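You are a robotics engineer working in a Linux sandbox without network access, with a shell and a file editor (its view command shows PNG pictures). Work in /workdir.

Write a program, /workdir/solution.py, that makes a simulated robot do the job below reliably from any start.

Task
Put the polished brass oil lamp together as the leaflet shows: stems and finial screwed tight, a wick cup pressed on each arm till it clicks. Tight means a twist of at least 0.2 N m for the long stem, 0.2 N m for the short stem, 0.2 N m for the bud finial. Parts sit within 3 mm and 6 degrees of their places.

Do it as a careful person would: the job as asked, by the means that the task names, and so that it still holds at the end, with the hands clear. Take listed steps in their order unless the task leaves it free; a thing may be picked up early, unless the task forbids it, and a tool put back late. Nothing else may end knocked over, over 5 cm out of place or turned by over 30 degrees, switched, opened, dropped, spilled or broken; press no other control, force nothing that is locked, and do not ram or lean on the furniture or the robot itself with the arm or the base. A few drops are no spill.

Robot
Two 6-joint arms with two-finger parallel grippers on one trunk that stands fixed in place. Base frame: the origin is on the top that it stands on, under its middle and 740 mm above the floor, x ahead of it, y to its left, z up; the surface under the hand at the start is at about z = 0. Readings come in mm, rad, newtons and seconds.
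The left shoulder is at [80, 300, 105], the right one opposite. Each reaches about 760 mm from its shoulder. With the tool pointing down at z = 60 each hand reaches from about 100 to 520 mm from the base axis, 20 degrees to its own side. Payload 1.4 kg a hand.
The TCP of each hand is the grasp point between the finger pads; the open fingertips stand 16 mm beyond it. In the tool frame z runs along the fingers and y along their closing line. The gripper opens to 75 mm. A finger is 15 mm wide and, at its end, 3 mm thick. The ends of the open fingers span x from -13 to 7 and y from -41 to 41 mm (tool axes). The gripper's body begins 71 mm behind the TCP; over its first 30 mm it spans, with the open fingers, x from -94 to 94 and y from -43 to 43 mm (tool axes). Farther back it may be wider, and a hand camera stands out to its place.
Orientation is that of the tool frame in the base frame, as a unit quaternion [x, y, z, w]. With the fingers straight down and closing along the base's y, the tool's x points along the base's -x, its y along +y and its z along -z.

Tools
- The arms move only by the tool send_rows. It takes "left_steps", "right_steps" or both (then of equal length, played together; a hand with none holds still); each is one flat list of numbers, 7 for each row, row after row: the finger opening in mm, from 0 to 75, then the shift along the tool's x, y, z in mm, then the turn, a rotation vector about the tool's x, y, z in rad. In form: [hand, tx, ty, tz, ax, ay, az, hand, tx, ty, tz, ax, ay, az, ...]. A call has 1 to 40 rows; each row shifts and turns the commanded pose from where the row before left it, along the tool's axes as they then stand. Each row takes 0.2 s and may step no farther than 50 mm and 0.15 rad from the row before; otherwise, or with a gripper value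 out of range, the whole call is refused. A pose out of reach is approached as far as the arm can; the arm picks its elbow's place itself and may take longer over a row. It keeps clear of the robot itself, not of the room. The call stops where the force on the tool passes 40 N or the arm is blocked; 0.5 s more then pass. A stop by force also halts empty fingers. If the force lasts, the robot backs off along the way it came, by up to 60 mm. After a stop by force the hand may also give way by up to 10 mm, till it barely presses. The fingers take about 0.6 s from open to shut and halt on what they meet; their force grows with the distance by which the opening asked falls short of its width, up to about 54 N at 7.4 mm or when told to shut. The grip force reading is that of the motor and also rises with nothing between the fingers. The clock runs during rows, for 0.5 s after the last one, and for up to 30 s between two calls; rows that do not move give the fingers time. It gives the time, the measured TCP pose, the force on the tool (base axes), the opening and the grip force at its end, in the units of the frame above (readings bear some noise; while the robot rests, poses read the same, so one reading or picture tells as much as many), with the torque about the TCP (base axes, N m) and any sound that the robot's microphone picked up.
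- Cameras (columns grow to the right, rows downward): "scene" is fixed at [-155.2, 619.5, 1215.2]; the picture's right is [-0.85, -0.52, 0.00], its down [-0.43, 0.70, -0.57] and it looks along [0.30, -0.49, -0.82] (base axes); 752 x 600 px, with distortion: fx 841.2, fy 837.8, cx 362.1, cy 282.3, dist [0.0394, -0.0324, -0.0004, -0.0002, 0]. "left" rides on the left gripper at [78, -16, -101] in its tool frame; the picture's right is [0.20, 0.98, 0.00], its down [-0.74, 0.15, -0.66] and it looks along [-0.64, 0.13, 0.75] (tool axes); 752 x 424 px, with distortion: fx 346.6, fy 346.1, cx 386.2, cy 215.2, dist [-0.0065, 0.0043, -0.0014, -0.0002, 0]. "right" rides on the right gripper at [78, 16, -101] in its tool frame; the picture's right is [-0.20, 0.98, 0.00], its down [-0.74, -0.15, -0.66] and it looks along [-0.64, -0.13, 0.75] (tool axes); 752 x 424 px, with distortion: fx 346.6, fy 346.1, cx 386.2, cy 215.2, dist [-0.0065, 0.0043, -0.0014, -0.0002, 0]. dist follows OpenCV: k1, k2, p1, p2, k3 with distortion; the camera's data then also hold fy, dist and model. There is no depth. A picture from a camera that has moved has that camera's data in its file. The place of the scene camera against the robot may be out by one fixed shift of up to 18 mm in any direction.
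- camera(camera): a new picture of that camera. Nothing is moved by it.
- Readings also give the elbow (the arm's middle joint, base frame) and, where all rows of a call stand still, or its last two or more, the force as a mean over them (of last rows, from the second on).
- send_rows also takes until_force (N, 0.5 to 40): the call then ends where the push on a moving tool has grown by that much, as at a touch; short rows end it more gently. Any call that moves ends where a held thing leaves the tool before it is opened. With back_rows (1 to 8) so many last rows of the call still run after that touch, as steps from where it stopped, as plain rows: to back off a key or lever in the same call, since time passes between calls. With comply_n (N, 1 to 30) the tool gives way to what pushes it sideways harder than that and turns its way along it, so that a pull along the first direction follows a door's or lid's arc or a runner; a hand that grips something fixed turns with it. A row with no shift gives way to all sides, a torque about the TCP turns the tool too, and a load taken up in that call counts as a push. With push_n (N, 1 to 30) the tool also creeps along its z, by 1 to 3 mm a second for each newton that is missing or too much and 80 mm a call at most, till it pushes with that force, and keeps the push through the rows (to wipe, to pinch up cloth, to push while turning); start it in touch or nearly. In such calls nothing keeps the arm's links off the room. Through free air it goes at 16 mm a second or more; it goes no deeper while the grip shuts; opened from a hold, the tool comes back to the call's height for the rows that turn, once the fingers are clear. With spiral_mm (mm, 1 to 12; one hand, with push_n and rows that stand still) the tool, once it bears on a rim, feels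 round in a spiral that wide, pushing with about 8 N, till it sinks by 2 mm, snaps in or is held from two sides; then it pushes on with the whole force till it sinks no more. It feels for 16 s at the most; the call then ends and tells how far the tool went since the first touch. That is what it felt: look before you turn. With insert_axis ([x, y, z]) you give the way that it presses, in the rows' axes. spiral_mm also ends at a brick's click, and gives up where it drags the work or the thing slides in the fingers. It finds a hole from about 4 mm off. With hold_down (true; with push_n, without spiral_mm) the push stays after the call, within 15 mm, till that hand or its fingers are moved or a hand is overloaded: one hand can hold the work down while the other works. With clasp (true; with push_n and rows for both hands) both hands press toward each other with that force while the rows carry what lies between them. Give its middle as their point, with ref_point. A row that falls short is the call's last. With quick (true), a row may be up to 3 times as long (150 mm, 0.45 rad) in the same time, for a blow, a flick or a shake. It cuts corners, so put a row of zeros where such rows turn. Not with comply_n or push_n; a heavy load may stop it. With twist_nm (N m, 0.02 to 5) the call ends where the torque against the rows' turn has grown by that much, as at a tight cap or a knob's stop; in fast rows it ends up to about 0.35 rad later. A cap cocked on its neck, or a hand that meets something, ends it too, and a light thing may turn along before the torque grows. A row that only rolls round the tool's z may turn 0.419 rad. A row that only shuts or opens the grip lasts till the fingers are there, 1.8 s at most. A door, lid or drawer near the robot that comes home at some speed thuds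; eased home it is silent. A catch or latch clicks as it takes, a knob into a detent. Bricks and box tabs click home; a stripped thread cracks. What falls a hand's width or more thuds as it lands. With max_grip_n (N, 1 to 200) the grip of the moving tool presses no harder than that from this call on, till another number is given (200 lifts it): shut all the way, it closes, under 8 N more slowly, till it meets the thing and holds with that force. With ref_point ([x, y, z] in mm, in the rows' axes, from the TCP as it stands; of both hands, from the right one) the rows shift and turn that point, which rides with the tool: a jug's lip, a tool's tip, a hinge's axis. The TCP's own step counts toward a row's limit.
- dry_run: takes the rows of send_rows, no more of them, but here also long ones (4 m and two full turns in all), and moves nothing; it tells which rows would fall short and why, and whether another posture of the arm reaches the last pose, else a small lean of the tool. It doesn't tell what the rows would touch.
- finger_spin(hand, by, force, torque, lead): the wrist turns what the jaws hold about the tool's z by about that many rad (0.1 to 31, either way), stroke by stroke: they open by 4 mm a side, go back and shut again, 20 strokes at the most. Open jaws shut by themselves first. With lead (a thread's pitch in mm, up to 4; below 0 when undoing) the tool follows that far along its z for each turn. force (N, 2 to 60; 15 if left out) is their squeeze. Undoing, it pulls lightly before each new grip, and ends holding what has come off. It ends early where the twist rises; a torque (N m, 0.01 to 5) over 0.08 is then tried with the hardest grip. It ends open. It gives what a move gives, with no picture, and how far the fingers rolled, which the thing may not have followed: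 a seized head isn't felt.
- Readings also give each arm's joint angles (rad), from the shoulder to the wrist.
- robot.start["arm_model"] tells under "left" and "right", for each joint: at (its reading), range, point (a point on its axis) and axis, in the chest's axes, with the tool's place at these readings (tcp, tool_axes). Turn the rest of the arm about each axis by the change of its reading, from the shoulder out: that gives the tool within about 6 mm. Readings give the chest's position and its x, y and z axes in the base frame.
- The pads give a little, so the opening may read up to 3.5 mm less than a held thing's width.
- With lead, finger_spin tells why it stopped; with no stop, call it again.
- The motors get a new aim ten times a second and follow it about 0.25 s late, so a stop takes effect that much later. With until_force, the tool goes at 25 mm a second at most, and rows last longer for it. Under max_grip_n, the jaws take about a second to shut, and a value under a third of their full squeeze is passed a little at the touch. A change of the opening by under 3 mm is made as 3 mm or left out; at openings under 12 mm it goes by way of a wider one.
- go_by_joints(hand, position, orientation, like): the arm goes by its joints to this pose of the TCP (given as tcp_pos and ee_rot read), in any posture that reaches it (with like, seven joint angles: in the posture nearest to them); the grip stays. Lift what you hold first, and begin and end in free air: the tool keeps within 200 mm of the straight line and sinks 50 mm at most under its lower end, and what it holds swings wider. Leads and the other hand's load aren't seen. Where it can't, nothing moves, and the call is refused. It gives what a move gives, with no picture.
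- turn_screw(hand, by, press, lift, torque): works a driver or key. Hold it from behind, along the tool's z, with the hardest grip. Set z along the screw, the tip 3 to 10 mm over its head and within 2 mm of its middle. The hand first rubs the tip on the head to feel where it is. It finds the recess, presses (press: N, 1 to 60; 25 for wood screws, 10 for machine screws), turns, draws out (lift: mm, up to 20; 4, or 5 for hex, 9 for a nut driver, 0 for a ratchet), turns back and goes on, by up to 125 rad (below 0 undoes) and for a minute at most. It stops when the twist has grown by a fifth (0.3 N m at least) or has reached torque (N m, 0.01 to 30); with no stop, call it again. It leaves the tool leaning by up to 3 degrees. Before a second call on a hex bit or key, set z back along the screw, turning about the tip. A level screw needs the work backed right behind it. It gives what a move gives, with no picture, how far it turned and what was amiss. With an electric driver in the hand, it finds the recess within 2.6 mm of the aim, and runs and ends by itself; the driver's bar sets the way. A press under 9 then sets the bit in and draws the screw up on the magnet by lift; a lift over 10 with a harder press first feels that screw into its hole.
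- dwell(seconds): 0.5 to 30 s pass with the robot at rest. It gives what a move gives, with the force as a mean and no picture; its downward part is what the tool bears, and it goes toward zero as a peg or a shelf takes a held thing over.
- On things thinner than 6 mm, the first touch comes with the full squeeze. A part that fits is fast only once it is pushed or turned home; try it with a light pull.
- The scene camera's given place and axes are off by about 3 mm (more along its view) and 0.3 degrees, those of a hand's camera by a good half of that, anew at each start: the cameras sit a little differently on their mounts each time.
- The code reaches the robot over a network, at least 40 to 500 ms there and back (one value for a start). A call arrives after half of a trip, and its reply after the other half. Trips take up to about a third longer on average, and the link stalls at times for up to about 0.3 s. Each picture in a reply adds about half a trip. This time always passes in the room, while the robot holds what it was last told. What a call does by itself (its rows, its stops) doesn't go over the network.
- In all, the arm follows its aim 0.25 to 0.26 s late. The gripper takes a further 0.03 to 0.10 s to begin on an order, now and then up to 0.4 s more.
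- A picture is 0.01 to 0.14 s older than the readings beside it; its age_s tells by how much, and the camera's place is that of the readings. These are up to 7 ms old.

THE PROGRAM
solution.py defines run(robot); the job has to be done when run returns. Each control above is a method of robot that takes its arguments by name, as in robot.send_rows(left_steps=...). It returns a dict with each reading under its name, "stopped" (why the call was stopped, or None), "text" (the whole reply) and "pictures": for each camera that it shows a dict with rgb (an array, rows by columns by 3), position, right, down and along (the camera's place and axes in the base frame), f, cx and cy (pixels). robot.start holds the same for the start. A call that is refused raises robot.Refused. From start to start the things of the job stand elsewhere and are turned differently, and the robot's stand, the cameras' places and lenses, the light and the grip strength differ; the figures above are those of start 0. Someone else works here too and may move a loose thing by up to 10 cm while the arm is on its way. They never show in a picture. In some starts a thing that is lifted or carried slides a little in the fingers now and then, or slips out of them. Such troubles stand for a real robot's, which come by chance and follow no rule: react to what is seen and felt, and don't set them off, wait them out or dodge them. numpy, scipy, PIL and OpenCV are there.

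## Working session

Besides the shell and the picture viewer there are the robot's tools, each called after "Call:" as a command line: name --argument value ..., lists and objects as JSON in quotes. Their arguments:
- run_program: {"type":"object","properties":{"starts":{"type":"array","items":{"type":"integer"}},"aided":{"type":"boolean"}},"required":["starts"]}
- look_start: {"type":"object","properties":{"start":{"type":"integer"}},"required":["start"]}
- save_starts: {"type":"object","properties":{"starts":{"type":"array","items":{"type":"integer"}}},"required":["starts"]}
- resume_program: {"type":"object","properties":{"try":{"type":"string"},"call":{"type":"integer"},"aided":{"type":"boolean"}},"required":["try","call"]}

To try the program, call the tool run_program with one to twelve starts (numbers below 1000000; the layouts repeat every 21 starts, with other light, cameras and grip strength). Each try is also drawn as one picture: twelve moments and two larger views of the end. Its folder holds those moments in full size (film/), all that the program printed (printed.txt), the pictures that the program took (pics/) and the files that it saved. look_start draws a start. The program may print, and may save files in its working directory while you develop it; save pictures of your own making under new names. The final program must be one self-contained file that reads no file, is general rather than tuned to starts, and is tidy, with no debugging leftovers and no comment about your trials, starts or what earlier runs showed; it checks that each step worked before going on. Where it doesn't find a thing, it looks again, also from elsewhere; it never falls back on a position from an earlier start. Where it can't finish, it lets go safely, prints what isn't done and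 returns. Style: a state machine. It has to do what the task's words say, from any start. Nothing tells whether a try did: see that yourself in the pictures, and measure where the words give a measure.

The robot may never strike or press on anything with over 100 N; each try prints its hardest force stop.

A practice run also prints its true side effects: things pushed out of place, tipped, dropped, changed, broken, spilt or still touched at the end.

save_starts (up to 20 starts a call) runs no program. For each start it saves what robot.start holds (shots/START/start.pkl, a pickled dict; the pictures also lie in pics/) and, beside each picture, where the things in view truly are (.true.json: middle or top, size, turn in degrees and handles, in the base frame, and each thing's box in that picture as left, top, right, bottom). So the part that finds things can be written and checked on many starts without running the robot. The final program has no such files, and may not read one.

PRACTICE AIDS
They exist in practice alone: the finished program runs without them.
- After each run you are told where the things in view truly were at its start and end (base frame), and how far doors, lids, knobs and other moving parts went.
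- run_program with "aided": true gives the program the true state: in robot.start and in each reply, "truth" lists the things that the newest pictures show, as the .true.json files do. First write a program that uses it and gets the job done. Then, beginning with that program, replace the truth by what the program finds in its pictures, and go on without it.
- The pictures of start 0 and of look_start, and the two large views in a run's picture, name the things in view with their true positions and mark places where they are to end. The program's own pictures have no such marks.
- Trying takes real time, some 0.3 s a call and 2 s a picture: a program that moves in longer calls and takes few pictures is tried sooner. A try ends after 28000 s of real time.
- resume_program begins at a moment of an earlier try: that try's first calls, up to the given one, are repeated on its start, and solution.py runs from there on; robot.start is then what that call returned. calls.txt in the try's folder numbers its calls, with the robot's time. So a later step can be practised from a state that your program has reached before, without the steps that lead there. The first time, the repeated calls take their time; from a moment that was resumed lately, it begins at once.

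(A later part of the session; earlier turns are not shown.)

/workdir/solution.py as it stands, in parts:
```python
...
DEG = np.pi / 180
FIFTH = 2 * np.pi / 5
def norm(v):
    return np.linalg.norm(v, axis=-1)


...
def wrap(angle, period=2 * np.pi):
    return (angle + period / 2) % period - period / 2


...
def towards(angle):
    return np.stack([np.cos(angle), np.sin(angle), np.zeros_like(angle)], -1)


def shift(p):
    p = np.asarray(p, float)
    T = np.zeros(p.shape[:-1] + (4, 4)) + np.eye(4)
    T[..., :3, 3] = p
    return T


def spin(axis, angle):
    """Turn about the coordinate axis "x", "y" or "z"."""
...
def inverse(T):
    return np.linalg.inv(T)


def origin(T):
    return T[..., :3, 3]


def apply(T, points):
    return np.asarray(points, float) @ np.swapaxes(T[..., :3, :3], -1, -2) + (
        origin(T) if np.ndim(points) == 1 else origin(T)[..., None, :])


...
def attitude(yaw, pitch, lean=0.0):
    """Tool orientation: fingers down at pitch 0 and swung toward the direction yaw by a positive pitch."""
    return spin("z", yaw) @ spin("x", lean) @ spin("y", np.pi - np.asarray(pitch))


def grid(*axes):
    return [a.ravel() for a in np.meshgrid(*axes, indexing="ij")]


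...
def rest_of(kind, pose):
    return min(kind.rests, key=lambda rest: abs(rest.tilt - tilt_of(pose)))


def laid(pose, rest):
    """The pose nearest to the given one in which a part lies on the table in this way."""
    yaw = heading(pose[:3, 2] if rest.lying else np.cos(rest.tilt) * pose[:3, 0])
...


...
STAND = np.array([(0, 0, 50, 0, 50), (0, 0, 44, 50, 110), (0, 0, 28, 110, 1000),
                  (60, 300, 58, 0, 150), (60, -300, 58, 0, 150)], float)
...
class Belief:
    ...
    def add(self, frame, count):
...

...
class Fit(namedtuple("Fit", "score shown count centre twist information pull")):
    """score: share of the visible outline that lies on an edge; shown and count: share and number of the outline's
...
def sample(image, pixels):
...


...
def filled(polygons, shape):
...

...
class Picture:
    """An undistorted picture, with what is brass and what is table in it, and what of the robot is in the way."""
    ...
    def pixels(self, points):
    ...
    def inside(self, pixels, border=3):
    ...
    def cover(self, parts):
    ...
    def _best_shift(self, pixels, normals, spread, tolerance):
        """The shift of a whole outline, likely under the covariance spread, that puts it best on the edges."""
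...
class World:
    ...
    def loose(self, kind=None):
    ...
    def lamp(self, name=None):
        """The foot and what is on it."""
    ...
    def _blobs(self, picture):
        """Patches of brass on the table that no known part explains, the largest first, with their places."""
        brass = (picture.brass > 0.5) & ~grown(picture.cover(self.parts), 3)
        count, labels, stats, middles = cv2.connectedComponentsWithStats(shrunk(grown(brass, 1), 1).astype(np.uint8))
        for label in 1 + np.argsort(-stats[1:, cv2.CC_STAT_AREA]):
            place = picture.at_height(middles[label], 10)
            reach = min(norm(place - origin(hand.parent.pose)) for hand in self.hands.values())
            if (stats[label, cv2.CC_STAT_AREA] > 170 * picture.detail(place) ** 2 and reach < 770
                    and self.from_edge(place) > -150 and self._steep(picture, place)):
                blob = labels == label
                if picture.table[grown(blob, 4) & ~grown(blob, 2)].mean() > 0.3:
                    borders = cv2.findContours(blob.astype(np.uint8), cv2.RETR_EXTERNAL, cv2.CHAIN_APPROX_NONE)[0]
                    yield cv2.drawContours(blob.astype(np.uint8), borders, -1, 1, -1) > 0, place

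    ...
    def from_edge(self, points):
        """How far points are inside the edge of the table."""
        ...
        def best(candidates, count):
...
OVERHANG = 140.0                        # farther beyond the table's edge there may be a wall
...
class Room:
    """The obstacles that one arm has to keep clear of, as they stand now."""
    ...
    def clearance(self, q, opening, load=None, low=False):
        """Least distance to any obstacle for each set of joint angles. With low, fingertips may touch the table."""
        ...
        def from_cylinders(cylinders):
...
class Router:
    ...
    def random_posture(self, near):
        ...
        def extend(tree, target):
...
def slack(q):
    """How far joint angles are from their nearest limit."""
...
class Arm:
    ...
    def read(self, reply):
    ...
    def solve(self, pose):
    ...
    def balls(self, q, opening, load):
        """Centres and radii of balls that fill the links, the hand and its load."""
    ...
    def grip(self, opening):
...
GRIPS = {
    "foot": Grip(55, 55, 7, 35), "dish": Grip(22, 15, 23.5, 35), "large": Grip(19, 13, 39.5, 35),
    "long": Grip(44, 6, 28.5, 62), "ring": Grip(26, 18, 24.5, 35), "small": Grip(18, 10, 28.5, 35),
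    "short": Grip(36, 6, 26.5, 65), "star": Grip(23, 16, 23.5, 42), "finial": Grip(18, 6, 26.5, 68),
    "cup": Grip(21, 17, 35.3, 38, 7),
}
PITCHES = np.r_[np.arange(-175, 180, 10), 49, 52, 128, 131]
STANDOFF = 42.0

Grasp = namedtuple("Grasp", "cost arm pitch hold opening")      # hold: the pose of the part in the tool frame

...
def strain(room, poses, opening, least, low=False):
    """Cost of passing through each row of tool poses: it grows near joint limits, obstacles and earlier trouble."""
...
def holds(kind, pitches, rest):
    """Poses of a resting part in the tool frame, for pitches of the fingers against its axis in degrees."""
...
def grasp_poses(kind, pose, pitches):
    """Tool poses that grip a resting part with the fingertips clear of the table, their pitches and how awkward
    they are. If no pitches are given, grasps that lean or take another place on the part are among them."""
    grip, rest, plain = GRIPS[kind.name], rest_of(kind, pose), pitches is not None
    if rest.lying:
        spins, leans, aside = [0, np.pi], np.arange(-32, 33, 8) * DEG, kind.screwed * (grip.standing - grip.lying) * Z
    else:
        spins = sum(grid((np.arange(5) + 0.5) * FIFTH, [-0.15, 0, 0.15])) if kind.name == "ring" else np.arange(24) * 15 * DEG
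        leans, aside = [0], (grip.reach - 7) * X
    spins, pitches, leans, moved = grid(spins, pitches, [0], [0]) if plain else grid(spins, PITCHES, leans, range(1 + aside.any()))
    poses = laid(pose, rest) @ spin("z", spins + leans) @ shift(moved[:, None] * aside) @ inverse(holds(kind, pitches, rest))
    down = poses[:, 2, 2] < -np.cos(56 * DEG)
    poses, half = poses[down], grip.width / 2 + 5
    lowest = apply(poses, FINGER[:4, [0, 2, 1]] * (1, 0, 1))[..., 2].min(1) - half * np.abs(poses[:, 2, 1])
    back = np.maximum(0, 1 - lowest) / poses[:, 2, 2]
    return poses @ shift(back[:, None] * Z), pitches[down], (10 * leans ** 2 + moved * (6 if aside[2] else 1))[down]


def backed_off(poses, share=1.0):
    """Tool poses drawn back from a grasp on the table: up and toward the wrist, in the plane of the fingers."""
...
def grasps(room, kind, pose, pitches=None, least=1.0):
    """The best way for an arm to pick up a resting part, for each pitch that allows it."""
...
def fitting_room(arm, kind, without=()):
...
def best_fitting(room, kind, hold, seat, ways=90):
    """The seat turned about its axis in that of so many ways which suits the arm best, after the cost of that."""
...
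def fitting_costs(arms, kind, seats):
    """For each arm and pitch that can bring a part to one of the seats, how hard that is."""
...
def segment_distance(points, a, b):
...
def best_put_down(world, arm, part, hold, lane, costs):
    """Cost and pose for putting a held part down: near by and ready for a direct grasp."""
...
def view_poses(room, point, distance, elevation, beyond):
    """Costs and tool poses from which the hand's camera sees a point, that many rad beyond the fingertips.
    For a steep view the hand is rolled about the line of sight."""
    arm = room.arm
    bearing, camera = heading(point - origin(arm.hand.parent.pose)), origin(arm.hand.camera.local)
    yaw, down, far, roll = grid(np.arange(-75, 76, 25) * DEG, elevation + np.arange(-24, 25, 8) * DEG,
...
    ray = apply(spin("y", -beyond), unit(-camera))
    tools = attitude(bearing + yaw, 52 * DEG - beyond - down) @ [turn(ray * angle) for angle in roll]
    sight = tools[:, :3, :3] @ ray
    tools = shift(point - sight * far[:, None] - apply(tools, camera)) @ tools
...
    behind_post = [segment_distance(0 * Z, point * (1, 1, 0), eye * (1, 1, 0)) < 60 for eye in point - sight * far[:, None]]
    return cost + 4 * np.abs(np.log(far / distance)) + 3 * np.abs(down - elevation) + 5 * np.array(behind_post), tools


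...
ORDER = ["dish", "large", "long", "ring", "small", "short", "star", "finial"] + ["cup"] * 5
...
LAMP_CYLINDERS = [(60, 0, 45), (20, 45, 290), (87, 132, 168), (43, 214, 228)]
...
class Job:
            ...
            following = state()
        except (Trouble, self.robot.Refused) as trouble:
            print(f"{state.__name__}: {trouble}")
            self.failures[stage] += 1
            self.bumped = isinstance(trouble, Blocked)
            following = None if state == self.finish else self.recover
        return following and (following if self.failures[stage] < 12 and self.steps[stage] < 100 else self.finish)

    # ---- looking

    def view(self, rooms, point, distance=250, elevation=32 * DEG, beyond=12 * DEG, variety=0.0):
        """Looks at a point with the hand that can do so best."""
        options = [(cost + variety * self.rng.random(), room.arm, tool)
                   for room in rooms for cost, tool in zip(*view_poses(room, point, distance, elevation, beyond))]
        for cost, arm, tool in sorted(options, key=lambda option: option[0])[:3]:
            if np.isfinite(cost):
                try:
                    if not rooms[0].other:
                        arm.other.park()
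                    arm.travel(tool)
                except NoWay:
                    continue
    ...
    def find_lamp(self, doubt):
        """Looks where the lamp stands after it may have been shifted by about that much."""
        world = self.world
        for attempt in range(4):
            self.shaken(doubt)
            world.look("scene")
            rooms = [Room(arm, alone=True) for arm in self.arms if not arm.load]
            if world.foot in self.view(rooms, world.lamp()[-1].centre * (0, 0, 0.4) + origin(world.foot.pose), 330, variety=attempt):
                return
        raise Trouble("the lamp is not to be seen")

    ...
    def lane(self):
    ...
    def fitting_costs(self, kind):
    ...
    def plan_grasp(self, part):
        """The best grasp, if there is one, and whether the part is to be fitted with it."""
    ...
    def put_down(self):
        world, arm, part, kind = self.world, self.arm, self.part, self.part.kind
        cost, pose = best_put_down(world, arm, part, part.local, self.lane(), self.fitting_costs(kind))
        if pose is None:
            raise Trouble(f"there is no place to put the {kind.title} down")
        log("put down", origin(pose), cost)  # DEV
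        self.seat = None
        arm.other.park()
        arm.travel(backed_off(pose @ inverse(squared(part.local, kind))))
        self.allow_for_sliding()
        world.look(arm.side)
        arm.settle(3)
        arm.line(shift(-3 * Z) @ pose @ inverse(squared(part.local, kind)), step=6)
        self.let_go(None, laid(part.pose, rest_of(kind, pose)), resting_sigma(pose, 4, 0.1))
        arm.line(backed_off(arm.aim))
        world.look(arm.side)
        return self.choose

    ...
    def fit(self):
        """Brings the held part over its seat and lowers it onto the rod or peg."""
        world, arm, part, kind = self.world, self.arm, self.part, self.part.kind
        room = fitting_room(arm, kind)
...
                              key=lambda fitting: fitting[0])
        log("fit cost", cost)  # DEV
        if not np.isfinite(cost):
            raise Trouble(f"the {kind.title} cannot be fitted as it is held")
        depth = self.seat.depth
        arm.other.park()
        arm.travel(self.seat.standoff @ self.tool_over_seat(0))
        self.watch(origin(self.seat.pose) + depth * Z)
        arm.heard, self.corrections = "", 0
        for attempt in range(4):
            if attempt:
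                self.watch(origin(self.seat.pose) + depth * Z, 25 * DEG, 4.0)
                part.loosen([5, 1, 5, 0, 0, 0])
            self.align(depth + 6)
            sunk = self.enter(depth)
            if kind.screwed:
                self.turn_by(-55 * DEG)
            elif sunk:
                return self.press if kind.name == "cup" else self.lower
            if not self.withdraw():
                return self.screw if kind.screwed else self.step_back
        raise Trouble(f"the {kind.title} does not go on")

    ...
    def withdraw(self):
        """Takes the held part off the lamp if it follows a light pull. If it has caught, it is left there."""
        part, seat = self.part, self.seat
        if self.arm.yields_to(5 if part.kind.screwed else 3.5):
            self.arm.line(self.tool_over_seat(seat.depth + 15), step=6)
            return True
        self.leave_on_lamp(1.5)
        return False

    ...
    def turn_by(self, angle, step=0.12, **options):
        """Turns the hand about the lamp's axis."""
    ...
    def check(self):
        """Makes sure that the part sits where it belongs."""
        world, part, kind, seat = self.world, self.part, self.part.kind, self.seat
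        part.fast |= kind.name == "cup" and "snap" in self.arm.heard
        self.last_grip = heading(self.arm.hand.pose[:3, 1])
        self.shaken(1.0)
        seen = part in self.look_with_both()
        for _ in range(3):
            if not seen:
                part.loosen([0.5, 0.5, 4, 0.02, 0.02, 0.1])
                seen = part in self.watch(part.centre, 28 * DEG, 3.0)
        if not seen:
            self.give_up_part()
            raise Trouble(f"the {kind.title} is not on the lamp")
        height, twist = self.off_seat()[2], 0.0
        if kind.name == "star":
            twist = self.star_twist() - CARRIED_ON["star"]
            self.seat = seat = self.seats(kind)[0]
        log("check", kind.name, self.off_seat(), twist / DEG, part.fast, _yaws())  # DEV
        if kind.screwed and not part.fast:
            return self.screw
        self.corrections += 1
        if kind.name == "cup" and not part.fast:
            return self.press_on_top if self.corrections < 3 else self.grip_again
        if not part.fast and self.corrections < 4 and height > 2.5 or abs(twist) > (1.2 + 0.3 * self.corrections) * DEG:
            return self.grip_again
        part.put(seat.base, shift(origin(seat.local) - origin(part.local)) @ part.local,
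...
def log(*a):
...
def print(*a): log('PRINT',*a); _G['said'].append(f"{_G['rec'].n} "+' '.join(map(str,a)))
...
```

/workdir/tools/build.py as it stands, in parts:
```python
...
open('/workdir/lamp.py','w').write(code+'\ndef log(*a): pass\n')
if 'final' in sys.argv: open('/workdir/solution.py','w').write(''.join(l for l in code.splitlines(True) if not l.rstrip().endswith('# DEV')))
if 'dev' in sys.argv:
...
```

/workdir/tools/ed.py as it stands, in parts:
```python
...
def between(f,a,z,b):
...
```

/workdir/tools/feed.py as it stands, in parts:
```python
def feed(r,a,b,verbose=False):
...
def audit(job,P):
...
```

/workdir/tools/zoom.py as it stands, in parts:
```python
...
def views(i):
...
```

View /workdir/runs/034_start37/film.png

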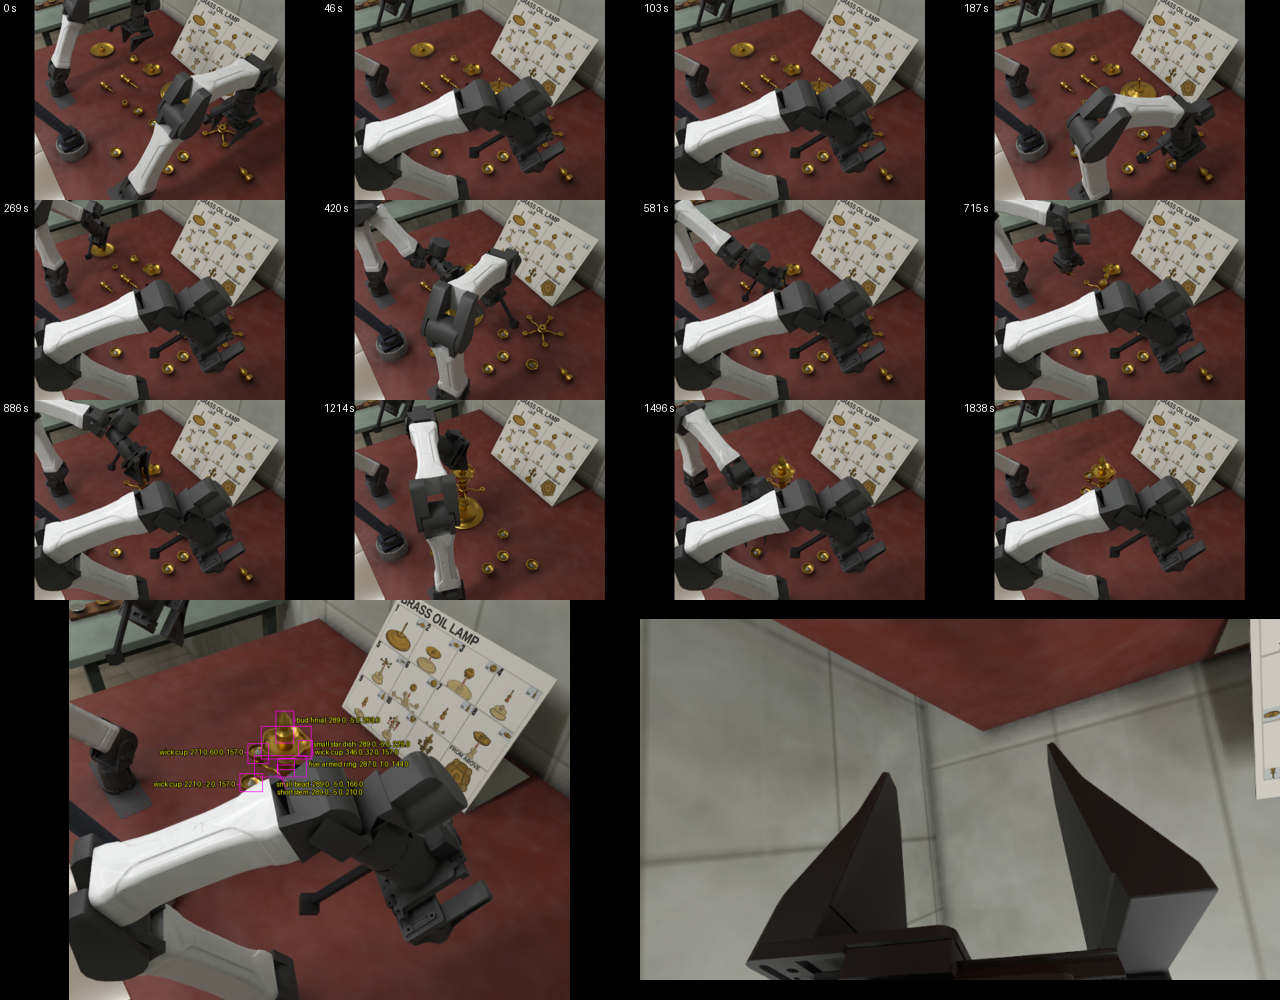

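```bash
cd /workdir
for s in 35 33 24; do echo == $s; grep -E -B1 "stroke 0\.[0-9]+ True" runs/034_start$s/trace.txt | grep -v '^--' | cut -c1-210; done
```

```text
== 35
 313    REPLY stopped in row 13 (left hand): the torque grew by the amount asked; the commanded pose is now the measured one None
 313 stroke 0.15 True 72.89 -0.25 -0.17 56.50 foot:-36 long:112
 323    REPLY stopped in row 5 (left hand): the torque grew by the amount asked; the commanded pose is now the measured one None
 323 stroke 0.45 True 4.06 0.08 -0.43 53.90 foot:-36 long:110
 333    REPLY stopped in row 4 (left hand): the torque grew by the amount asked; the commanded pose is now the measured one None
 333 stroke 0.30 True 2.46 0.01 -0.45 55.50 foot:-36 long:111
 555    REPLY stopped in row 12 (left hand): the torque grew by the amount asked; the commanded pose is now the measured one None
 555 stroke 0.15 True 74.28 -0.04 -0.75 56.00 foot:-36 ring:-7 long:110 short:151
 564    REPLY stopped in row 33 (left hand): the torque grew by the amount asked; the commanded pose is now the measured one None
 564 stroke 0.60 True 43.33 0.07 -0.99 54.90 foot:-36 ring:-30 long:87 short:113
 572    REPLY stopped in row 7 (left hand): the torque grew by the amount asked; the commanded pose is now the measured one None
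 572 stroke 0.60 True 5.25 0.02 -1.14 56.10 foot:-36 ring:-31 long:87 short:113
 582    REPLY stopped in row 4 (left hand): the torque grew by the amount asked; the commanded pose is now the measured one None
 582 stroke 0.30 True 2.63 0.03 -1.15 55.70 foot:-36 ring:-31 long:87 short:113
 860    REPLY stopped in row 14 (right hand): the torque grew by the amount asked; the commanded pose is now the measured one None
 860 stroke 0.15 True 83.50 0.07 -0.24 55.30 foot:-36 ring:-31 star:44 long:87 short:113 finial:-110
 869    REPLY stopped in row 17 (right hand): the torque grew by the amount asked; the commanded pose is now the measured one None
 869 stroke 0.38 True 21.38 0.03 -0.53 55.80 foot:-36 ring:-31 star:38 long:87 short:108 finial:-118
 877    REPLY stopped in row 3 (right hand): the torque grew by the amount asked; the commanded pose is now the measured one None
 877 stroke 0.30 True 0.47 -0.03 -0.60 56.30 foot:-36 ring:-31 star:38 long:87 short:108 finial:-118
== 33
 379    REPLY stopped in row 13 (left hand): the torque grew by the amount asked; the commanded pose is now the measured one None
 379 stroke 0.15 True 77.36 -0.11 -0.21 52.40 foot:163 long:105
 389    REPLY stopped in row 19 (left hand): the torque grew by the amount asked; the commanded pose is now the measured one None
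 389 stroke 0.45 True 23.47 0.12 -0.48 48.80 foot:163 long:94
 399    REPLY stopped in row 3 (left hand): the torque grew by the amount asked; the commanded pose is now the measured one None
 399 stroke 0.30 True 0.03 0.02 -0.55 52.90 foot:163 long:94
 599    REPLY stopped in row 11 (left hand): the torque grew by the amount asked; the commanded pose is now the measured one None
 599 stroke 0.15 True 68.21 -0.06 -0.40 53.00 foot:163 ring:-148 long:94 short:139
 608    REPLY stopped in row 38 (left hand): the torque grew by the amount asked; the commanded pose is now the measured one None
 608 stroke 0.60 True 49.35 -0.02 -0.62 52.70 foot:162 ring:-162 long:81 short:108
 616    REPLY stopped in row 12 (left hand): the torque grew by the amount asked; the commanded pose is now the measured one None
 616 stroke 0.60 True 14.06 0.17 -0.77 52.40 foot:162 ring:-162 long:81 short:106
 624    REPLY stopped in row 9 (left hand): the torque grew by the amount asked; the commanded pose is now the measured one None
 624 stroke 0.30 True 9.85 0.04 -0.80 53.10 foot:162 ring:-162 long:81 short:106
 890    REPLY stopped in row 14 (right hand): the torque grew by the amount asked; the commanded pose is now the measured one None
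 890 stroke 0.15 True 82.23 0.02 0.02 51.90 foot:162 ring:-162 star:-89 long:81 short:106 finial:-97
 899    REPLY stopped in row 8 (right hand): the torque grew by the amount asked; the commanded pose is now the measured one None
 899 stroke 0.38 True 8.05 -0.05 -0.26 52.90 foot:162 ring:-163 star:-90 long:81 short:105 finial:-100
 907    REPLY stopped in row 6 (right hand): the torque grew by the amount asked; the commanded pose is now the measured one None
 907 stroke 0.30 True 6.68 -0.02 -0.28 52.90 foot:162 ring:-163 star:-90 long:81 short:105 finial:-100
== 24
 321    REPLY stopped in row 12 (left hand): the torque grew by the amount asked; the commanded pose is now the measured one None
 321 stroke 0.15 True 68.27 -0.13 -0.34 53.00 foot:140 long:106
 330    REPLY stopped in row 18 (left hand): the torque grew by the amount asked; the commanded pose is now the measured one None
 330 stroke 0.45 True 23.26 -0.02 -0.57 53.90 foot:140 long:93
 338    REPLY stopped in row 3 (left hand): the torque grew by the amount asked; the commanded pose is now the measured one None
 338 stroke 0.30 True 0.47 0.03 -0.63 53.80 foot:140 long:93
 556    REPLY stopped in row 12 (left hand): the torque grew by the amount asked; the commanded pose is now the measured one None
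 556 stroke 0.15 True 70.46 -0.04 -0.49 53.70 foot:140 ring:140 long:93 short:104
 566    REPLY stopped in row 37 (left hand): the torque grew by the amount asked; the commanded pose is now the measured one None
 566 stroke 0.60 True 48.18 0.08 -0.73 50.20 foot:139 ring:128 long:82 short:70
 575    REPLY stopped in row 12 (left hand): the torque grew by the amount asked; the commanded pose is now the measured one None
 575 stroke 0.60 True 14.32 0.00 -0.91 50.90 foot:139 ring:127 long:81 short:69
 583    REPLY stopped in row 10 (left hand): the torque grew by the amount asked; the commanded pose is now the measured one None
 583 stroke 0.30 True 11.02 -0.02 -0.94 49.20 foot:139 ring:126 long:81 short:69
 850    REPLY stopped in row 14 (right hand): the torque grew by the amount asked; the commanded pose is now the measured one None
 850 stroke 0.15 True 86.51 -0.13 -0.21 53.80 foot:139 ring:127 star:-15 long:81 short:69 finial:-92
 860    REPLY stopped in row 10 (right hand): the torque grew by the amount asked; the commanded pose is now the measured one None
 860 stroke 0.38 True 10.97 -0.04 -0.50 54.30 foot:139 ring:126 star:-18 long:81 short:66 finial:-101
 869    REPLY stopped in row 8 (right hand): the torque grew by the amount asked; the commanded pose is now the measured one None
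 869 stroke 0.30 True 8.94 -0.01 -0.53 51.10 foot:139 ring:126 star:-18 long:80 short:66 finial:-102
```

```bash
cd /workdir; python tools/turns.py 031 032 033 | sed 's/| L.*| F/| F/' ; for d in runs/03[34]_*; do echo -n "${d: -11} "; grep -E "stroke 0\.[0-9]+ True" $d/trace.txt | awk '{printf "%s:%.0f ", $3, $5}'; echo; done
```

```text
031_10  | Fr 1102/1097/2165 T 1103/1099/2174 | end 1102/1100/2173
031_12  | Fr 1103/1099/2163 T 1104/1100/2174 | end 1104/1100/2174
031_13  | Fr 1104/1098/2165 T 1104/1100/2172 | end 1104/1099/2173
031_14  | Fl 1104/1098/2173 T 1104/1100/2173 | end 1104/1100/2173
031_2  | Fr 1105/1100/2167 T 1105/1101/2173 | end 1105/1101/2173
031_20  | Fr 1102/1100/2166 T 1102/1101/2174 | end 1102/1101/2174
031_3  | Fr 1100/1096/2167 T 1101/1099/2173 | end 1101/1099/2172
031_4  | Fl 1103/1098/2163 T 1104/1099/2173 | end 1104/1098/2174
031_5  | end 
031_6  | Fl 1103/1098/2170 T 1103/1102/2174 | end 1103/1102/2174
031_7  | end 
031_8  | end 
032_14  | Fr 1106/1089/2169 T 1107/1098/2173 | end 1106/1099/2173
032_15  | Fl 1105/1092/2165 T 1105/1100/2173 | end 1105/1099/2174
032_16  | Fr 1106/1100/2169 T 1106/1102/2176 | end 1106/1102/2176
032_17  | Fr 1104/1098/2165 T 1104/1099/2175 | end 1104/1099/2175
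032_18  | Fr 1105/1097/2166 T 1105/1099/2172 | end 1105/1099/2172
032_19  | Fr 1105/1095/2163 T 1105/1100/2175 | end 1105/1100/2174
032_21  | Fr 1103/1096/2169 T 1103/1099/2174 | end 1103/1099/2174
032_22  | Fr 1103/1097/2166 T 1104/1098/2174 | end 1103/1099/2174
032_30  | Fr 1104/1097/2166 T 1104/1099/2174 | end 1104/1098/2174
032_5  | Fr 1103/1094/2171 T 1104/1099/2174 | end 1103/1100/2173
032_7  | Fr 1102/1096/2167 T 1103/1100/2176 | end 1103/1100/2175
032_8  | Fr 1105/1098/2166 T 1104/1099/2175 | end 1104/1099/2174
033_23  | Fr 1107/1101/2166 T 1107/1102/2172 T 1107/1103/2172 | end 1107/1102/2172
033_24  | Fr 1106/1103/2171 T 1106/1104/2176 T 1107/1104/2176 | end 1106/1105/2176
033_25  | Fl 1105/1101/2167 T 1105/1102/2173 T 1105/1102/2174 | end 1105/1102/2174
033_26  | Fr 1104/1102/2169 T 1104/1103/2173 T 1104/1103/2174 | end 1104/1103/2173
033_27  | Fl 1105/1099/2168 T 1105/1100/2174 T 1105/1100/2174 | end 1105/1100/2174
033_28  | Fr 1108/1103/2170 T 1108/1103/2173 T 1108/1104/2172 | end 1108/1104/2172
033_29  | Fr 1106/1100/2172 T 1106/1100/2174 T 1106/1100/2174 | end 1106/1100/2174
033_31  | Fr 1105/1096/2166 T 1105/1100/2175 T 1105/1101/2174 | end 1105/1101/2174
033_32  | Fr 1106/1098/2166 T 1106/1100/2176 T 1106/1101/2176 | end 1106/1101/2175
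033_33  | Ll 1086 T 1092 T 1092 | Sl 1092/1081 F 1105/1099 T 1106/1101 T 1106/1101 | end 1106/1101
033_35  | end 
033_36  | Fl 1105/1096/2163 T 1105/1099/2173 T 1105/1100/2173 | end 1105/1100/2172
033_start23 0.15:76 0.45:10 0.30:9 0.15:58 0.60:39 0.30:-0 0.15:93 0.38:10 0.30:9 
033_start24 0.15:77 0.45:28 0.30:-0 0.15:74 0.60:34 0.30:1 0.15:77 0.38:7 0.30:0 
033_start25 0.15:70 0.45:27 0.30:-0 0.15:59 0.60:40 0.60:8 0.30:1 0.15:94 0.38:7 0.30:0 
033_start26 0.15:74 0.45:30 0.30:0 0.15:65 0.60:44 0.60:7 0.30:4 0.15:85 0.38:8 0.30:7 
033_start27 0.15:71 0.45:15 0.30:3 0.15:71 0.60:45 0.60:11 0.30:5 0.15:89 0.38:7 0.30:5 
033_start28 0.15:75 0.45:13 0.30:9 0.15:75 0.60:25 0.30:-0 0.15:76 0.38:10 0.30:10 
033_start29 0.15:70 0.45:10 0.30:-0 0.15:73 0.60:20 0.30:0 0.15:90 0.38:2 0.30:1 
033_start31 0.15:70 0.45:11 0.30:-0 0.15:67 0.60:37 0.60:6 0.30:1 0.15:71 0.38:25 0.30:0 
033_start32 0.15:67 0.45:7 0.30:7 0.15:73 0.60:26 0.60:39 0.30:0 0.15:88 0.38:12 0.30:0 
033_start33 0.15:74 0.45:29 0.30:0 0.15:76 0.60:35 0.30:1 
033_start35 
033_start36 0.15:70 0.45:22 0.30:0 0.15:73 0.60:45 0.60:2 0.30:2 0.15:85 0.38:13 0.30:0 
034_start24 0.15:68 0.45:23 0.30:0 0.15:70 0.60:48 0.60:14 0.30:11 0.15:87 0.38:11 0.30:9 
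034_start29 0.15:72 0.45:8 0.30:1 0.15:64 0.60:21 0.30:1 0.15:81 0.38:24 0.30:1 
034_start33 0.15:77 0.45:23 0.30:0 0.15:68 0.60:49 0.60:14 0.30:10 0.15:82 0.38:8 0.30:7 
034_start34 0.15:77 0.45:7 0.30:0 0.15:71 0.60:30 0.60:14 0.30:6 0.15:76 0.38:8 0.30:1 
034_start35 0.15:73 0.45:4 0.30:2 0.15:74 0.60:43 0.60:5 0.30:3 0.15:84 0.38:21 0.30:0 
034_start37 0.15:79 0.45:17 0.30:1 0.15:80 0.60:29 0.30:0 0.15:90 0.38:20 0.30:0 
034_start38 0.15:67 0.45:27 0.30:-0 0.15:75 0.60:24 0.30:-0 0.15:93 0.38:7 0.30:0 
034_start39 0.15:4 0.15:75 0.45:14 0.30:2 0.15:67 0.60:55 0.60:19 0.30:1 0.15:72 0.38:21 0.30:1 
```

```bash
cd /workdir; python tools/build.py final; wc solution.py; grep -n "log(\|DEV\|_yaws\|truth\|open(" solution.py | grep -v "np.log"; awk 'length>120 {print FILENAME": "FNR": "length": "$0}' src/*.py | grep -v "# DEV"; python - <<'E'
import ast,re,collections
s=open('/workdir/solution.py').read(); t=ast.parse(s)
c=collections.Counter(re.findall(r'[A-Za-z_]\w*',re.sub(r'""".*?"""|#[^\n]*','',s,flags=re.S)))
names=set()
for n in ast.walk(t):
    if isinstance(n,(ast.FunctionDef,ast.ClassDef)): names.add(n.name)
    if isinstance(n,ast.Name) and isinstance(n.ctx,ast.Store): names.add(n.id)
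    if isinstance(n,ast.Attribute) and isinstance(n.ctx,ast.Store): names.add(n.attr)
    if isinstance(n,ast.alias): names.add(n.asname or n.name)
print('once:',[n for n in names if c[n]<2])
for f in ast.walk(t):
    if isinstance(f,ast.FunctionDef):
        st={n.id for n in ast.walk(f) if isinstance(n,ast.Name) and isinstance(n.ctx,ast.Store)}|{a.arg for a in f.args.args}; ld={n.id for n in ast.walk(f) if isinstance(n,ast.Name) and isinstance(n.ctx,ast.Load)}
        u=st-ld-{'_','self'}
        if u: print(f.name,u)
E
```

```text
  2287  13166 111412 solution.py
src/d_vision.py: 90: 121:         hidden = ~self.inside(self.pixels(points)) | (norm(nearest[:, :2]) < STAND[2, 2]) & (nearest[:, 2] < STAND[2, 4])
src/d_vision.py: 142: 121:             outer = (sample(filled([pixels for _, pixels in hulls], self.shape), beside) < 100) | ~self.inside(beside, 0)
src/d_vision.py: 198: 123:         twist = cov @ common.T @ np.linalg.solve(spread, self._best_shift(self.pixels(points), normals, spread, tolerance))
src/d_vision.py: 220: 125:         return Fit(score, shown.mean() * visible.mean(), visible.sum(), centre, twist, damping @ information, damping @ pull)
src/d_vision.py: 271: 123:             if overlap < 0.3 or len(tried) > 7 or tried[kind, rest] > (4 if kind in dropped else 2) or odd > 1.1 - best[0]:
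src/e_world.py: 39: 135:         return [part for part in self.parts if (part is self.foot or isinstance(part.parent, Part)) and name in (None, part.kind.name)]
src/e_world.py: 56: 125:         picture = Picture(data, self.scene_camera if name == "scene" else self.hands[name].camera, list(self.hands.values()))
src/e_world.py: 79: 123:         fit = picture.fit(part.kind, part.pose, 2 * cov, picture.cover(other for other in self.parts if other is not part))
src/e_world.py: 156: 123:         return all(norm((place - part.centre)[:2]) > part.kind.size / 2 + margin for part in self.parts if not part.parent)
src/e_world.py: 210: 126:         candidates = best(np.stack(grid(np.arange(-70, 71, 5), np.arange(380, 760, 14), np.arange(-560, 561, 40)), -1), 40)[0]
src/f_arm.py: 79: 124:         gaps = np.min([from_cylinders(self.things), table, stand, leaflet, self.arm.world.from_edge(centres) + OVERHANG], 0)
src/f_arm.py: 115: 129:         high = shift(towards(swing) * rng.uniform(200, 450) + rng.uniform(150, 400) * Z) @ attitude(swing, rng.uniform(0.4, 1.3))
src/f_arm.py: 134: 127:             if extend(tree, self.random_posture(tree[self.rng.integers(len(tree))][-1]))[0] and extend(other, tree[-1][-1])[1]:
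src/g_plan.py: 63: 126:         spins = sum(grid((np.arange(5) + 0.5) * FIFTH, [-0.15, 0, 0.15])) if kind.name == "ring" else np.arange(24) * 15 * DEG
src/g_plan.py: 65: 131:     spins, pitches, leans, moved = grid(spins, pitches, [0], [0]) if plain else grid(spins, PITCHES, leans, range(1 + aside.any()))
src/g_plan.py: 66: 125:     poses = laid(pose, rest) @ spin("z", spins + leans) @ shift(moved[:, None] * aside) @ inverse(holds(kind, pitches, rest))
src/g_plan.py: 95: 125:     costs = np.array([strain(room, approach(poses), opening, least, low=True) + 2 * i for i, opening in enumerate(openings)])
src/g_plan.py: 98: 121:     return [Grasp(cost[i], room.arm, pitches[i], inverse(poses[i]) @ pose, openings[costs[:, i].argmin()]) for i in best]
src/g_plan.py: 109: 129:     stages = [poses, shift((seat.depth + 15) * Z) @ poses, seat.standoff @ poses] + [poses @ spin("z", -55 * DEG)] * kind.screwed
src/g_plan.py: 160: 126:                  + [norm((spots - other.centre)[:, :2]) - other.kind.size / 2 for other in world.loose() if other is not part]
src/g_plan.py: 204: 137:             found = [grasp for room in rooms for grasp in grasps(room, kind, pose, [pitch for each, pitch in costs if each is room.arm])]
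src/g_plan.py: 216: 126:                                 distance * np.array([0.85, 1, 1.2, 1.5, 1.9]), [-1.4, -1, 1, 1.4] if elevation > 0.7 else [0])
src/g_plan.py: 222: 124:     behind_post = [segment_distance(0 * Z, point * (1, 1, 0), eye * (1, 1, 0)) < 60 for eye in point - sight * far[:, None]]
src/h_job.py: 81: 122:         self.view([Room(arm, alone=True) for arm in self.arms], point, 230 if before else 250, variety=3.0 * bool(before))
src/h_job.py: 139: 133:             if world.foot in self.view(rooms, world.lamp()[-1].centre * (0, 0, 0.4) + origin(world.foot.pose), 330, variety=attempt):
src/h_job.py: 154: 125:             seen = self.view([Room(arm, alone=True) for arm in self.arms], star.centre, 215, 42 * DEG, variety=0.7 * attempt)
src/h_job.py: 184: 125:                 if world.foot in self.view([Room(arm, alone=True)], origin(world.foot.pose), 330, 38 * DEG, variety=variety):
src/h_job.py: 196: 121:             return (np.minimum(segment_distance(centres, start, end), norm(centres - end) - 22) - balls[:, 3]).min() < 90
src/h_job.py: 206: 125:         if part in self.cleared or ORDER.index(part.kind.name) <= ORDER.index("ring") or norm(part.centre - self.site) > 230:
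src/h_job.py: 208: 128:         rooms = [Room(arm, [part], alone=True, extra=[(*self.site[:2], *size) for size in LAMP_CYLINDERS]) for arm in self.arms]
src/h_job.py: 312: 129:             found = [grasp for arm in self.arms for grasp in grasps(Room(arm, [part], alone=True), kind, part.pose, None, least)]
src/h_job.py: 336: 132:             for other in sorted(world.loose(), key=lambda other: norm(other.centre - part.centre) + 60 * self.cleared.count(other)):
src/h_job.py: 437: 129:         cost, self.seat = min((best_fitting(room, kind, part.local, seat, 90 if kind.round else 5) for seat in self.seats(kind)),
src/h_job.py: 686: 125:         self.seat = self.seat._replace(local=self.seat.local @ spin("z", twist - wrap(twist, FIFTH) * (kind.name == "star")))
src/h_job.py: 717: 126:         if Room(arm, alone=True).clearance(arm.goal[None], arm.opening)[0] < 12 and slack(arm.solve(backed_off(arm.aim))) > 0:
src/h_job.py: 727: 122:                 seen += self.view([Room(arm, alone=True)], world.foot.centre + 135 * Z, 270, 36 * DEG, 0.0, 2.0 * attempt)
once: []
_blobs {'count'}
put_down {'cost'}
fit {'world'}
leave_on_lamp {'part'}
check {'world'}
```

```bash
cd /workdir; tools/e <<'E'
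sub('d','''        hidden = ~self.inside(self.pixels(points)) | (norm(nearest[:, :2]) < STAND[2, 2]) & (nearest[:, 2] < STAND[2, 4])
''','''        behind_post = (norm(nearest[:, :2]) < STAND[2, 2]) & (nearest[:, 2] < STAND[2, 4])
        hidden = behind_post | ~self.inside(self.pixels(points))
''')
sub('d','''            outer = (sample(filled([pixels for _, pixels in hulls], self.shape), beside) < 100) | ~self.inside(beside, 0)
''','''            body = filled([pixels for _, pixels in hulls], self.shape)
            outer = (sample(body, beside) < 100) | ~self.inside(beside, 0)
''')
sub('d','''        twist = cov @ common.T @ np.linalg.solve(spread, self._best_shift(self.pixels(points), normals, spread, tolerance))
''','''        offset = self._best_shift(self.pixels(points), normals, spread, tolerance)
        twist = cov @ common.T @ np.linalg.solve(spread, offset)
''')
sub('d','''        return Fit(score, shown.mean() * visible.mean(), visible.sum(), centre, twist, damping @ information, damping @ pull)
''','''        return Fit(score, shown.mean() * visible.mean(), visible.sum(), centre, twist,
                   damping @ information, damping @ pull)
''')
sub('d','''            if overlap < 0.3 or len(tried) > 7 or tried[kind, rest] > (4 if kind in dropped else 2) or odd > 1.1 - best[0]:
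''','''            enough = len(tried) > 7 or tried[kind, rest] > (4 if kind in dropped else 2)
            if enough or overlap < 0.3 or odd > 1.1 - best[0]:
''')
sub('e','''        return [part for part in self.parts if (part is self.foot or isinstance(part.parent, Part)) and name in (None, part.kind.name)]
''','''        return [part for part in self.parts
                if (part is self.foot or isinstance(part.parent, Part)) and name in (None, part.kind.name)]
''')
sub('e','''        picture = Picture(data, self.scene_camera if name == "scene" else self.hands[name].camera, list(self.hands.values()))
''','''        camera = self.scene_camera if name == "scene" else self.hands[name].camera
        picture = Picture(data, camera, list(self.hands.values()))
''')
sub('e','''        fit = picture.fit(part.kind, part.pose, 2 * cov, picture.cover(other for other in self.parts if other is not part))
''','''        others = picture.cover(other for other in self.parts if other is not part)
        fit = picture.fit(part.kind, part.pose, 2 * cov, others)
''')
sub('e','''> part.kind.size / 2 + margin for part in self.parts if not part.parent)''','''> part.kind.size / 2 + margin
                   for part in self.parts if not part.parent)''')
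sub('e','''        candidates = best(np.stack(grid(np.arange(-70, 71, 5), np.arange(380, 760, 14), np.arange(-560, 561, 40)), -1), 40)[0]
''','''        everywhere = np.stack(grid(np.arange(-70, 71, 5), np.arange(380, 760, 14), np.arange(-560, 561, 40)), -1)
        candidates = best(everywhere, 40)[0]
''')
sub('e','        count, labels, stats, middles =','        _, labels, stats, middles =')
sub('f','''        gaps = np.min([from_cylinders(self.things), table, stand, leaflet, self.arm.world.from_edge(centres) + OVERHANG], 0)
''','''        walls = self.arm.world.from_edge(centres) + OVERHANG
        gaps = np.min([from_cylinders(self.things), table, stand, leaflet, walls], 0)
''')
sub('f','''        high = shift(towards(swing) * rng.uniform(200, 450) + rng.uniform(150, 400) * Z) @ attitude(swing, rng.uniform(0.4, 1.3))
''','''        place = towards(swing) * rng.uniform(200, 450) + rng.uniform(150, 400) * Z
        high = shift(place) @ attitude(swing, rng.uniform(0.4, 1.3))
''')
sub('f','''            if extend(tree, self.random_posture(tree[self.rng.integers(len(tree))][-1]))[0] and extend(other, tree[-1][-1])[1]:
''','''            target = self.random_posture(tree[self.rng.integers(len(tree))][-1])
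            if extend(tree, target)[0] and extend(other, tree[-1][-1])[1]:
''')
between('g','''    grip, rest, plain = GRIPS[kind.name]''','''    down = poses[:, 2, 2]''','''    grip, rest = GRIPS[kind.name], rest_of(kind, pose)
    spins, leans, aside = np.arange(24) * 15 * DEG, [0], (grip.reach - 7) * X
    if rest.lying:
        spins, leans, aside = [0, np.pi], np.arange(-32, 33, 8) * DEG, kind.screwed * (grip.standing - grip.lying) * Z
    elif kind.name == "ring":
        spins = sum(grid((np.arange(5) + 0.5) * FIFTH, [-0.15, 0, 0.15]))
    choices = (PITCHES, leans, range(1 + aside.any())) if pitches is None else (pitches, [0], [0])
    spins, pitches, leans, moved = grid(spins, *choices)
    places = laid(pose, rest) @ spin("z", spins + leans) @ shift(moved[:, None] * aside)
    poses = places @ inverse(holds(kind, pitches, rest))
''')
sub('g','''low=True) + 2 * i for i, opening in enumerate(openings)])''','''low=True) + 2 * i
                      for i, opening in enumerate(openings)])''')
sub('g','''openings[costs[:, i].argmin()]) for i in best]''','''openings[costs[:, i].argmin()])
            for i in best]''')
sub('g','''seat.standoff @ poses] + [poses @ spin("z", -55 * DEG)] * kind.screwed
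''','''seat.standoff @ poses]
    if kind.screwed:
        stages.append(poses @ spin("z", -FIRST_TURN))
''')
sub('g','''STANDOFF = 42.0
''','''STANDOFF = 42.0
FIRST_TURN = 55 * DEG                   # starts a thread before the part is let go
''')
sub('h','self.turn_by(-55 * DEG)','self.turn_by(-FIRST_TURN)')
sub('g','''- other.kind.size / 2 for other in world.loose() if other is not part]''','''- other.kind.size / 2
                    for other in world.loose() if other is not part]''')
sub('g','''            found = [grasp for room in rooms for grasp in grasps(''','''            found = [grasp for room in rooms
                     for grasp in grasps(''')
sub('g','''    yaw, down, far, roll = grid(''','''    rolls = [-1.4, -1, 1, 1.4] if elevation > 40 * DEG else [0]
    yaw, down, far, roll = grid(''')
sub('g','''[-1.4, -1, 1, 1.4] if elevation > 0.7 else [0])''','rolls)')
between('g','''    sight = tools[:, :3, :3] @ ray
''','''    return cost + 4 * np.abs''','''    eyes = point - tools[:, :3, :3] @ ray * far[:, None]
    tools = shift(eyes - apply(tools, camera)) @ tools
    cost = strain(room, tools[:, None], 75, 18)
    behind_post = [segment_distance(0 * Z, point * (1, 1, 0), eye * (1, 1, 0)) < 60 for eye in eyes]
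''')
sub('h','''    # ---- looking
''','''    # ---- looking

    def free_rooms(self):
        """The obstacles for each empty hand once the other arm is parked."""
        return [Room(arm, alone=True) for arm in self.arms if not arm.load]
''')
sub('h','self.view([Room(arm, alone=True) for arm in self.arms], point,','self.view(self.free_rooms(), point,')
sub('h','self.view([Room(arm, alone=True) for arm in self.arms], star','self.view(self.free_rooms(), star')
sub('h','''            rooms = [Room(arm, alone=True) for arm in self.arms if not arm.load]
            if world.foot in self.view(rooms, world.lamp()[-1].centre * (0, 0, 0.4) + origin(world.foot.pose), 330, variety=attempt):
''','''            middle = origin(world.foot.pose) + world.lamp()[-1].centre * (0, 0, 0.4)
            if world.foot in self.view(self.free_rooms(), middle, 330, variety=attempt):
''')
sub('h','''                if world.foot in self.view([Room(arm, alone=True)], origin(world.foot.pose), 330, 38 * DEG, variety=variety):
''','''                seen = self.view([Room(arm, alone=True)], origin(world.foot.pose), 330, 38 * DEG, variety=variety)
                if world.foot in seen:
''')
sub('h','''            return (np.minimum(segment_distance(centres, start, end), norm(centres - end) - 22) - balls[:, 3]).min() < 90
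''','''            gaps = np.minimum(segment_distance(centres, start, end), norm(centres - end) - 22) - balls[:, 3]
            return gaps.min() < 90
''')
sub('h','''        if part in self.cleared or ORDER.index(part.kind.name) <= ORDER.index("ring") or norm(part.centre - self.site) > 230:
''','''        early = ORDER.index(part.kind.name) <= ORDER.index("ring")
        if early or part in self.cleared or norm(part.centre - self.site) > 230:
''')
sub('h','''        rooms = [Room(arm, [part], alone=True, extra=[(*self.site[:2], *size) for size in LAMP_CYLINDERS]) for arm in self.arms]
''','''        lamp = [(*self.site[:2], *size) for size in LAMP_CYLINDERS]
        rooms = [Room(arm, [part], alone=True, extra=lamp) for arm in self.arms]
''')
sub('h','''            found = [grasp for arm in self.arms for grasp in grasps(''','''            found = [grasp for arm in self.arms
                     for grasp in grasps(''')
sub('h','''            for other in sorted(world.loose(), key=lambda other: norm(other.centre - part.centre) + 60 * self.cleared.count(other)):
                if norm(other.centre - part.centre) < 220 and self.plan_grasp(other)[0]:
''','''            away = {other: norm(other.centre - part.centre) for other in world.loose()}
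            for other in sorted(away, key=lambda other: away[other] + 60 * self.cleared.count(other)):
                if away[other] < 220 and self.plan_grasp(other)[0]:
''')
sub('h','''        world, arm, part, kind = self.world, self.arm, self.part, self.part.kind
        room = fitting_room(arm, kind)
        cost, self.seat = min((best_fitting(room, kind, part.local, seat, 90 if kind.round else 5) for seat''','''        arm, part, kind = self.arm, self.part, self.part.kind
        room, ways = fitting_room(arm, kind), 90 if kind.round else 5
        cost, self.seat = min((best_fitting(room, kind, part.local, seat, ways) for seat''')
sub('h','''        self.seat = self.seat._replace(local=self.seat.local @ spin("z", twist - wrap(twist, FIFTH) * (kind.name == "star")))
''','''        if kind.name == "star":
            twist -= wrap(twist, FIFTH)
        self.seat = self.seat._replace(local=self.seat.local @ spin("z", twist))
''')
sub('h','''        if Room(arm, alone=True).clearance(arm.goal[None], arm.opening)[0] < 12 and slack(arm.solve(backed_off(arm.aim))) > 0:
''','''        cramped = Room(arm, alone=True).clearance(arm.goal[None], arm.opening)[0] < 12
        if cramped and slack(arm.solve(backed_off(arm.aim))) > 0:
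''')
sub('h','''                seen += self.view([Room(arm, alone=True)], world.foot.centre + 135 * Z, 270, 36 * DEG, 0.0, 2.0 * attempt)
''','''                middle = world.foot.centre + 135 * Z
                seen += self.view([Room(arm, alone=True)], middle, 270, 36 * DEG, 0.0, 2.0 * attempt)
''')
sub('h','''        cost, pose = best_put_down(world, arm, part, part.local, self.lane(), self.fitting_costs(kind))
''','''        pose = best_put_down(world, arm, part, part.local, self.lane(), self.fitting_costs(kind))[1]
''')
sub('h','log("put down", origin(pose), cost)','log("put down", origin(pose))')
sub('h','''        part, seat = self.part, self.seat
        local = shift(max''','''        seat = self.seat
        local = shift(max''')
sub('h','''        world, part, kind, seat = self.world, self.part, self.part.kind, self.seat
        part.fast |=''','''        part, kind, seat = self.part, self.part.kind, self.seat
        part.fast |=''')
E
python tools/build.py final; awk 'length>120 {print FNR": "length": "$0}' solution.py
(timeout 550 python tools/kmock.py 0 5 1 1 > /tmp/k1.txt 2>&1 &  tools/py <<'E'
exec(open('/workdir/tools/feed.py').read())
for r in ('34.35','34.39','33.24'):
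    j,P=feed(r,0,60); _bi.print(r,audit(j,P))
E
wait); cat /tmp/k1.txt
```

```text
34.35 14 sure [] leads []
34.39 14 sure [] leads []
33.24 14 sure [] leads []
0 OK puts 1 cpu 16 
1 OK puts 3 cpu 22 
2 OK puts 7 cpu 36 
3 OK puts 4 cpu 20 
4 OK puts 4 cpu 15 
```

```bash
cd /workdir; python tools/build.py final; rm -rf /tmp/src035; cp -r src /tmp/src035; md5sum solution.py
```

```text
aea77cd9e7f84033645cf754540bd497  solution.py
```

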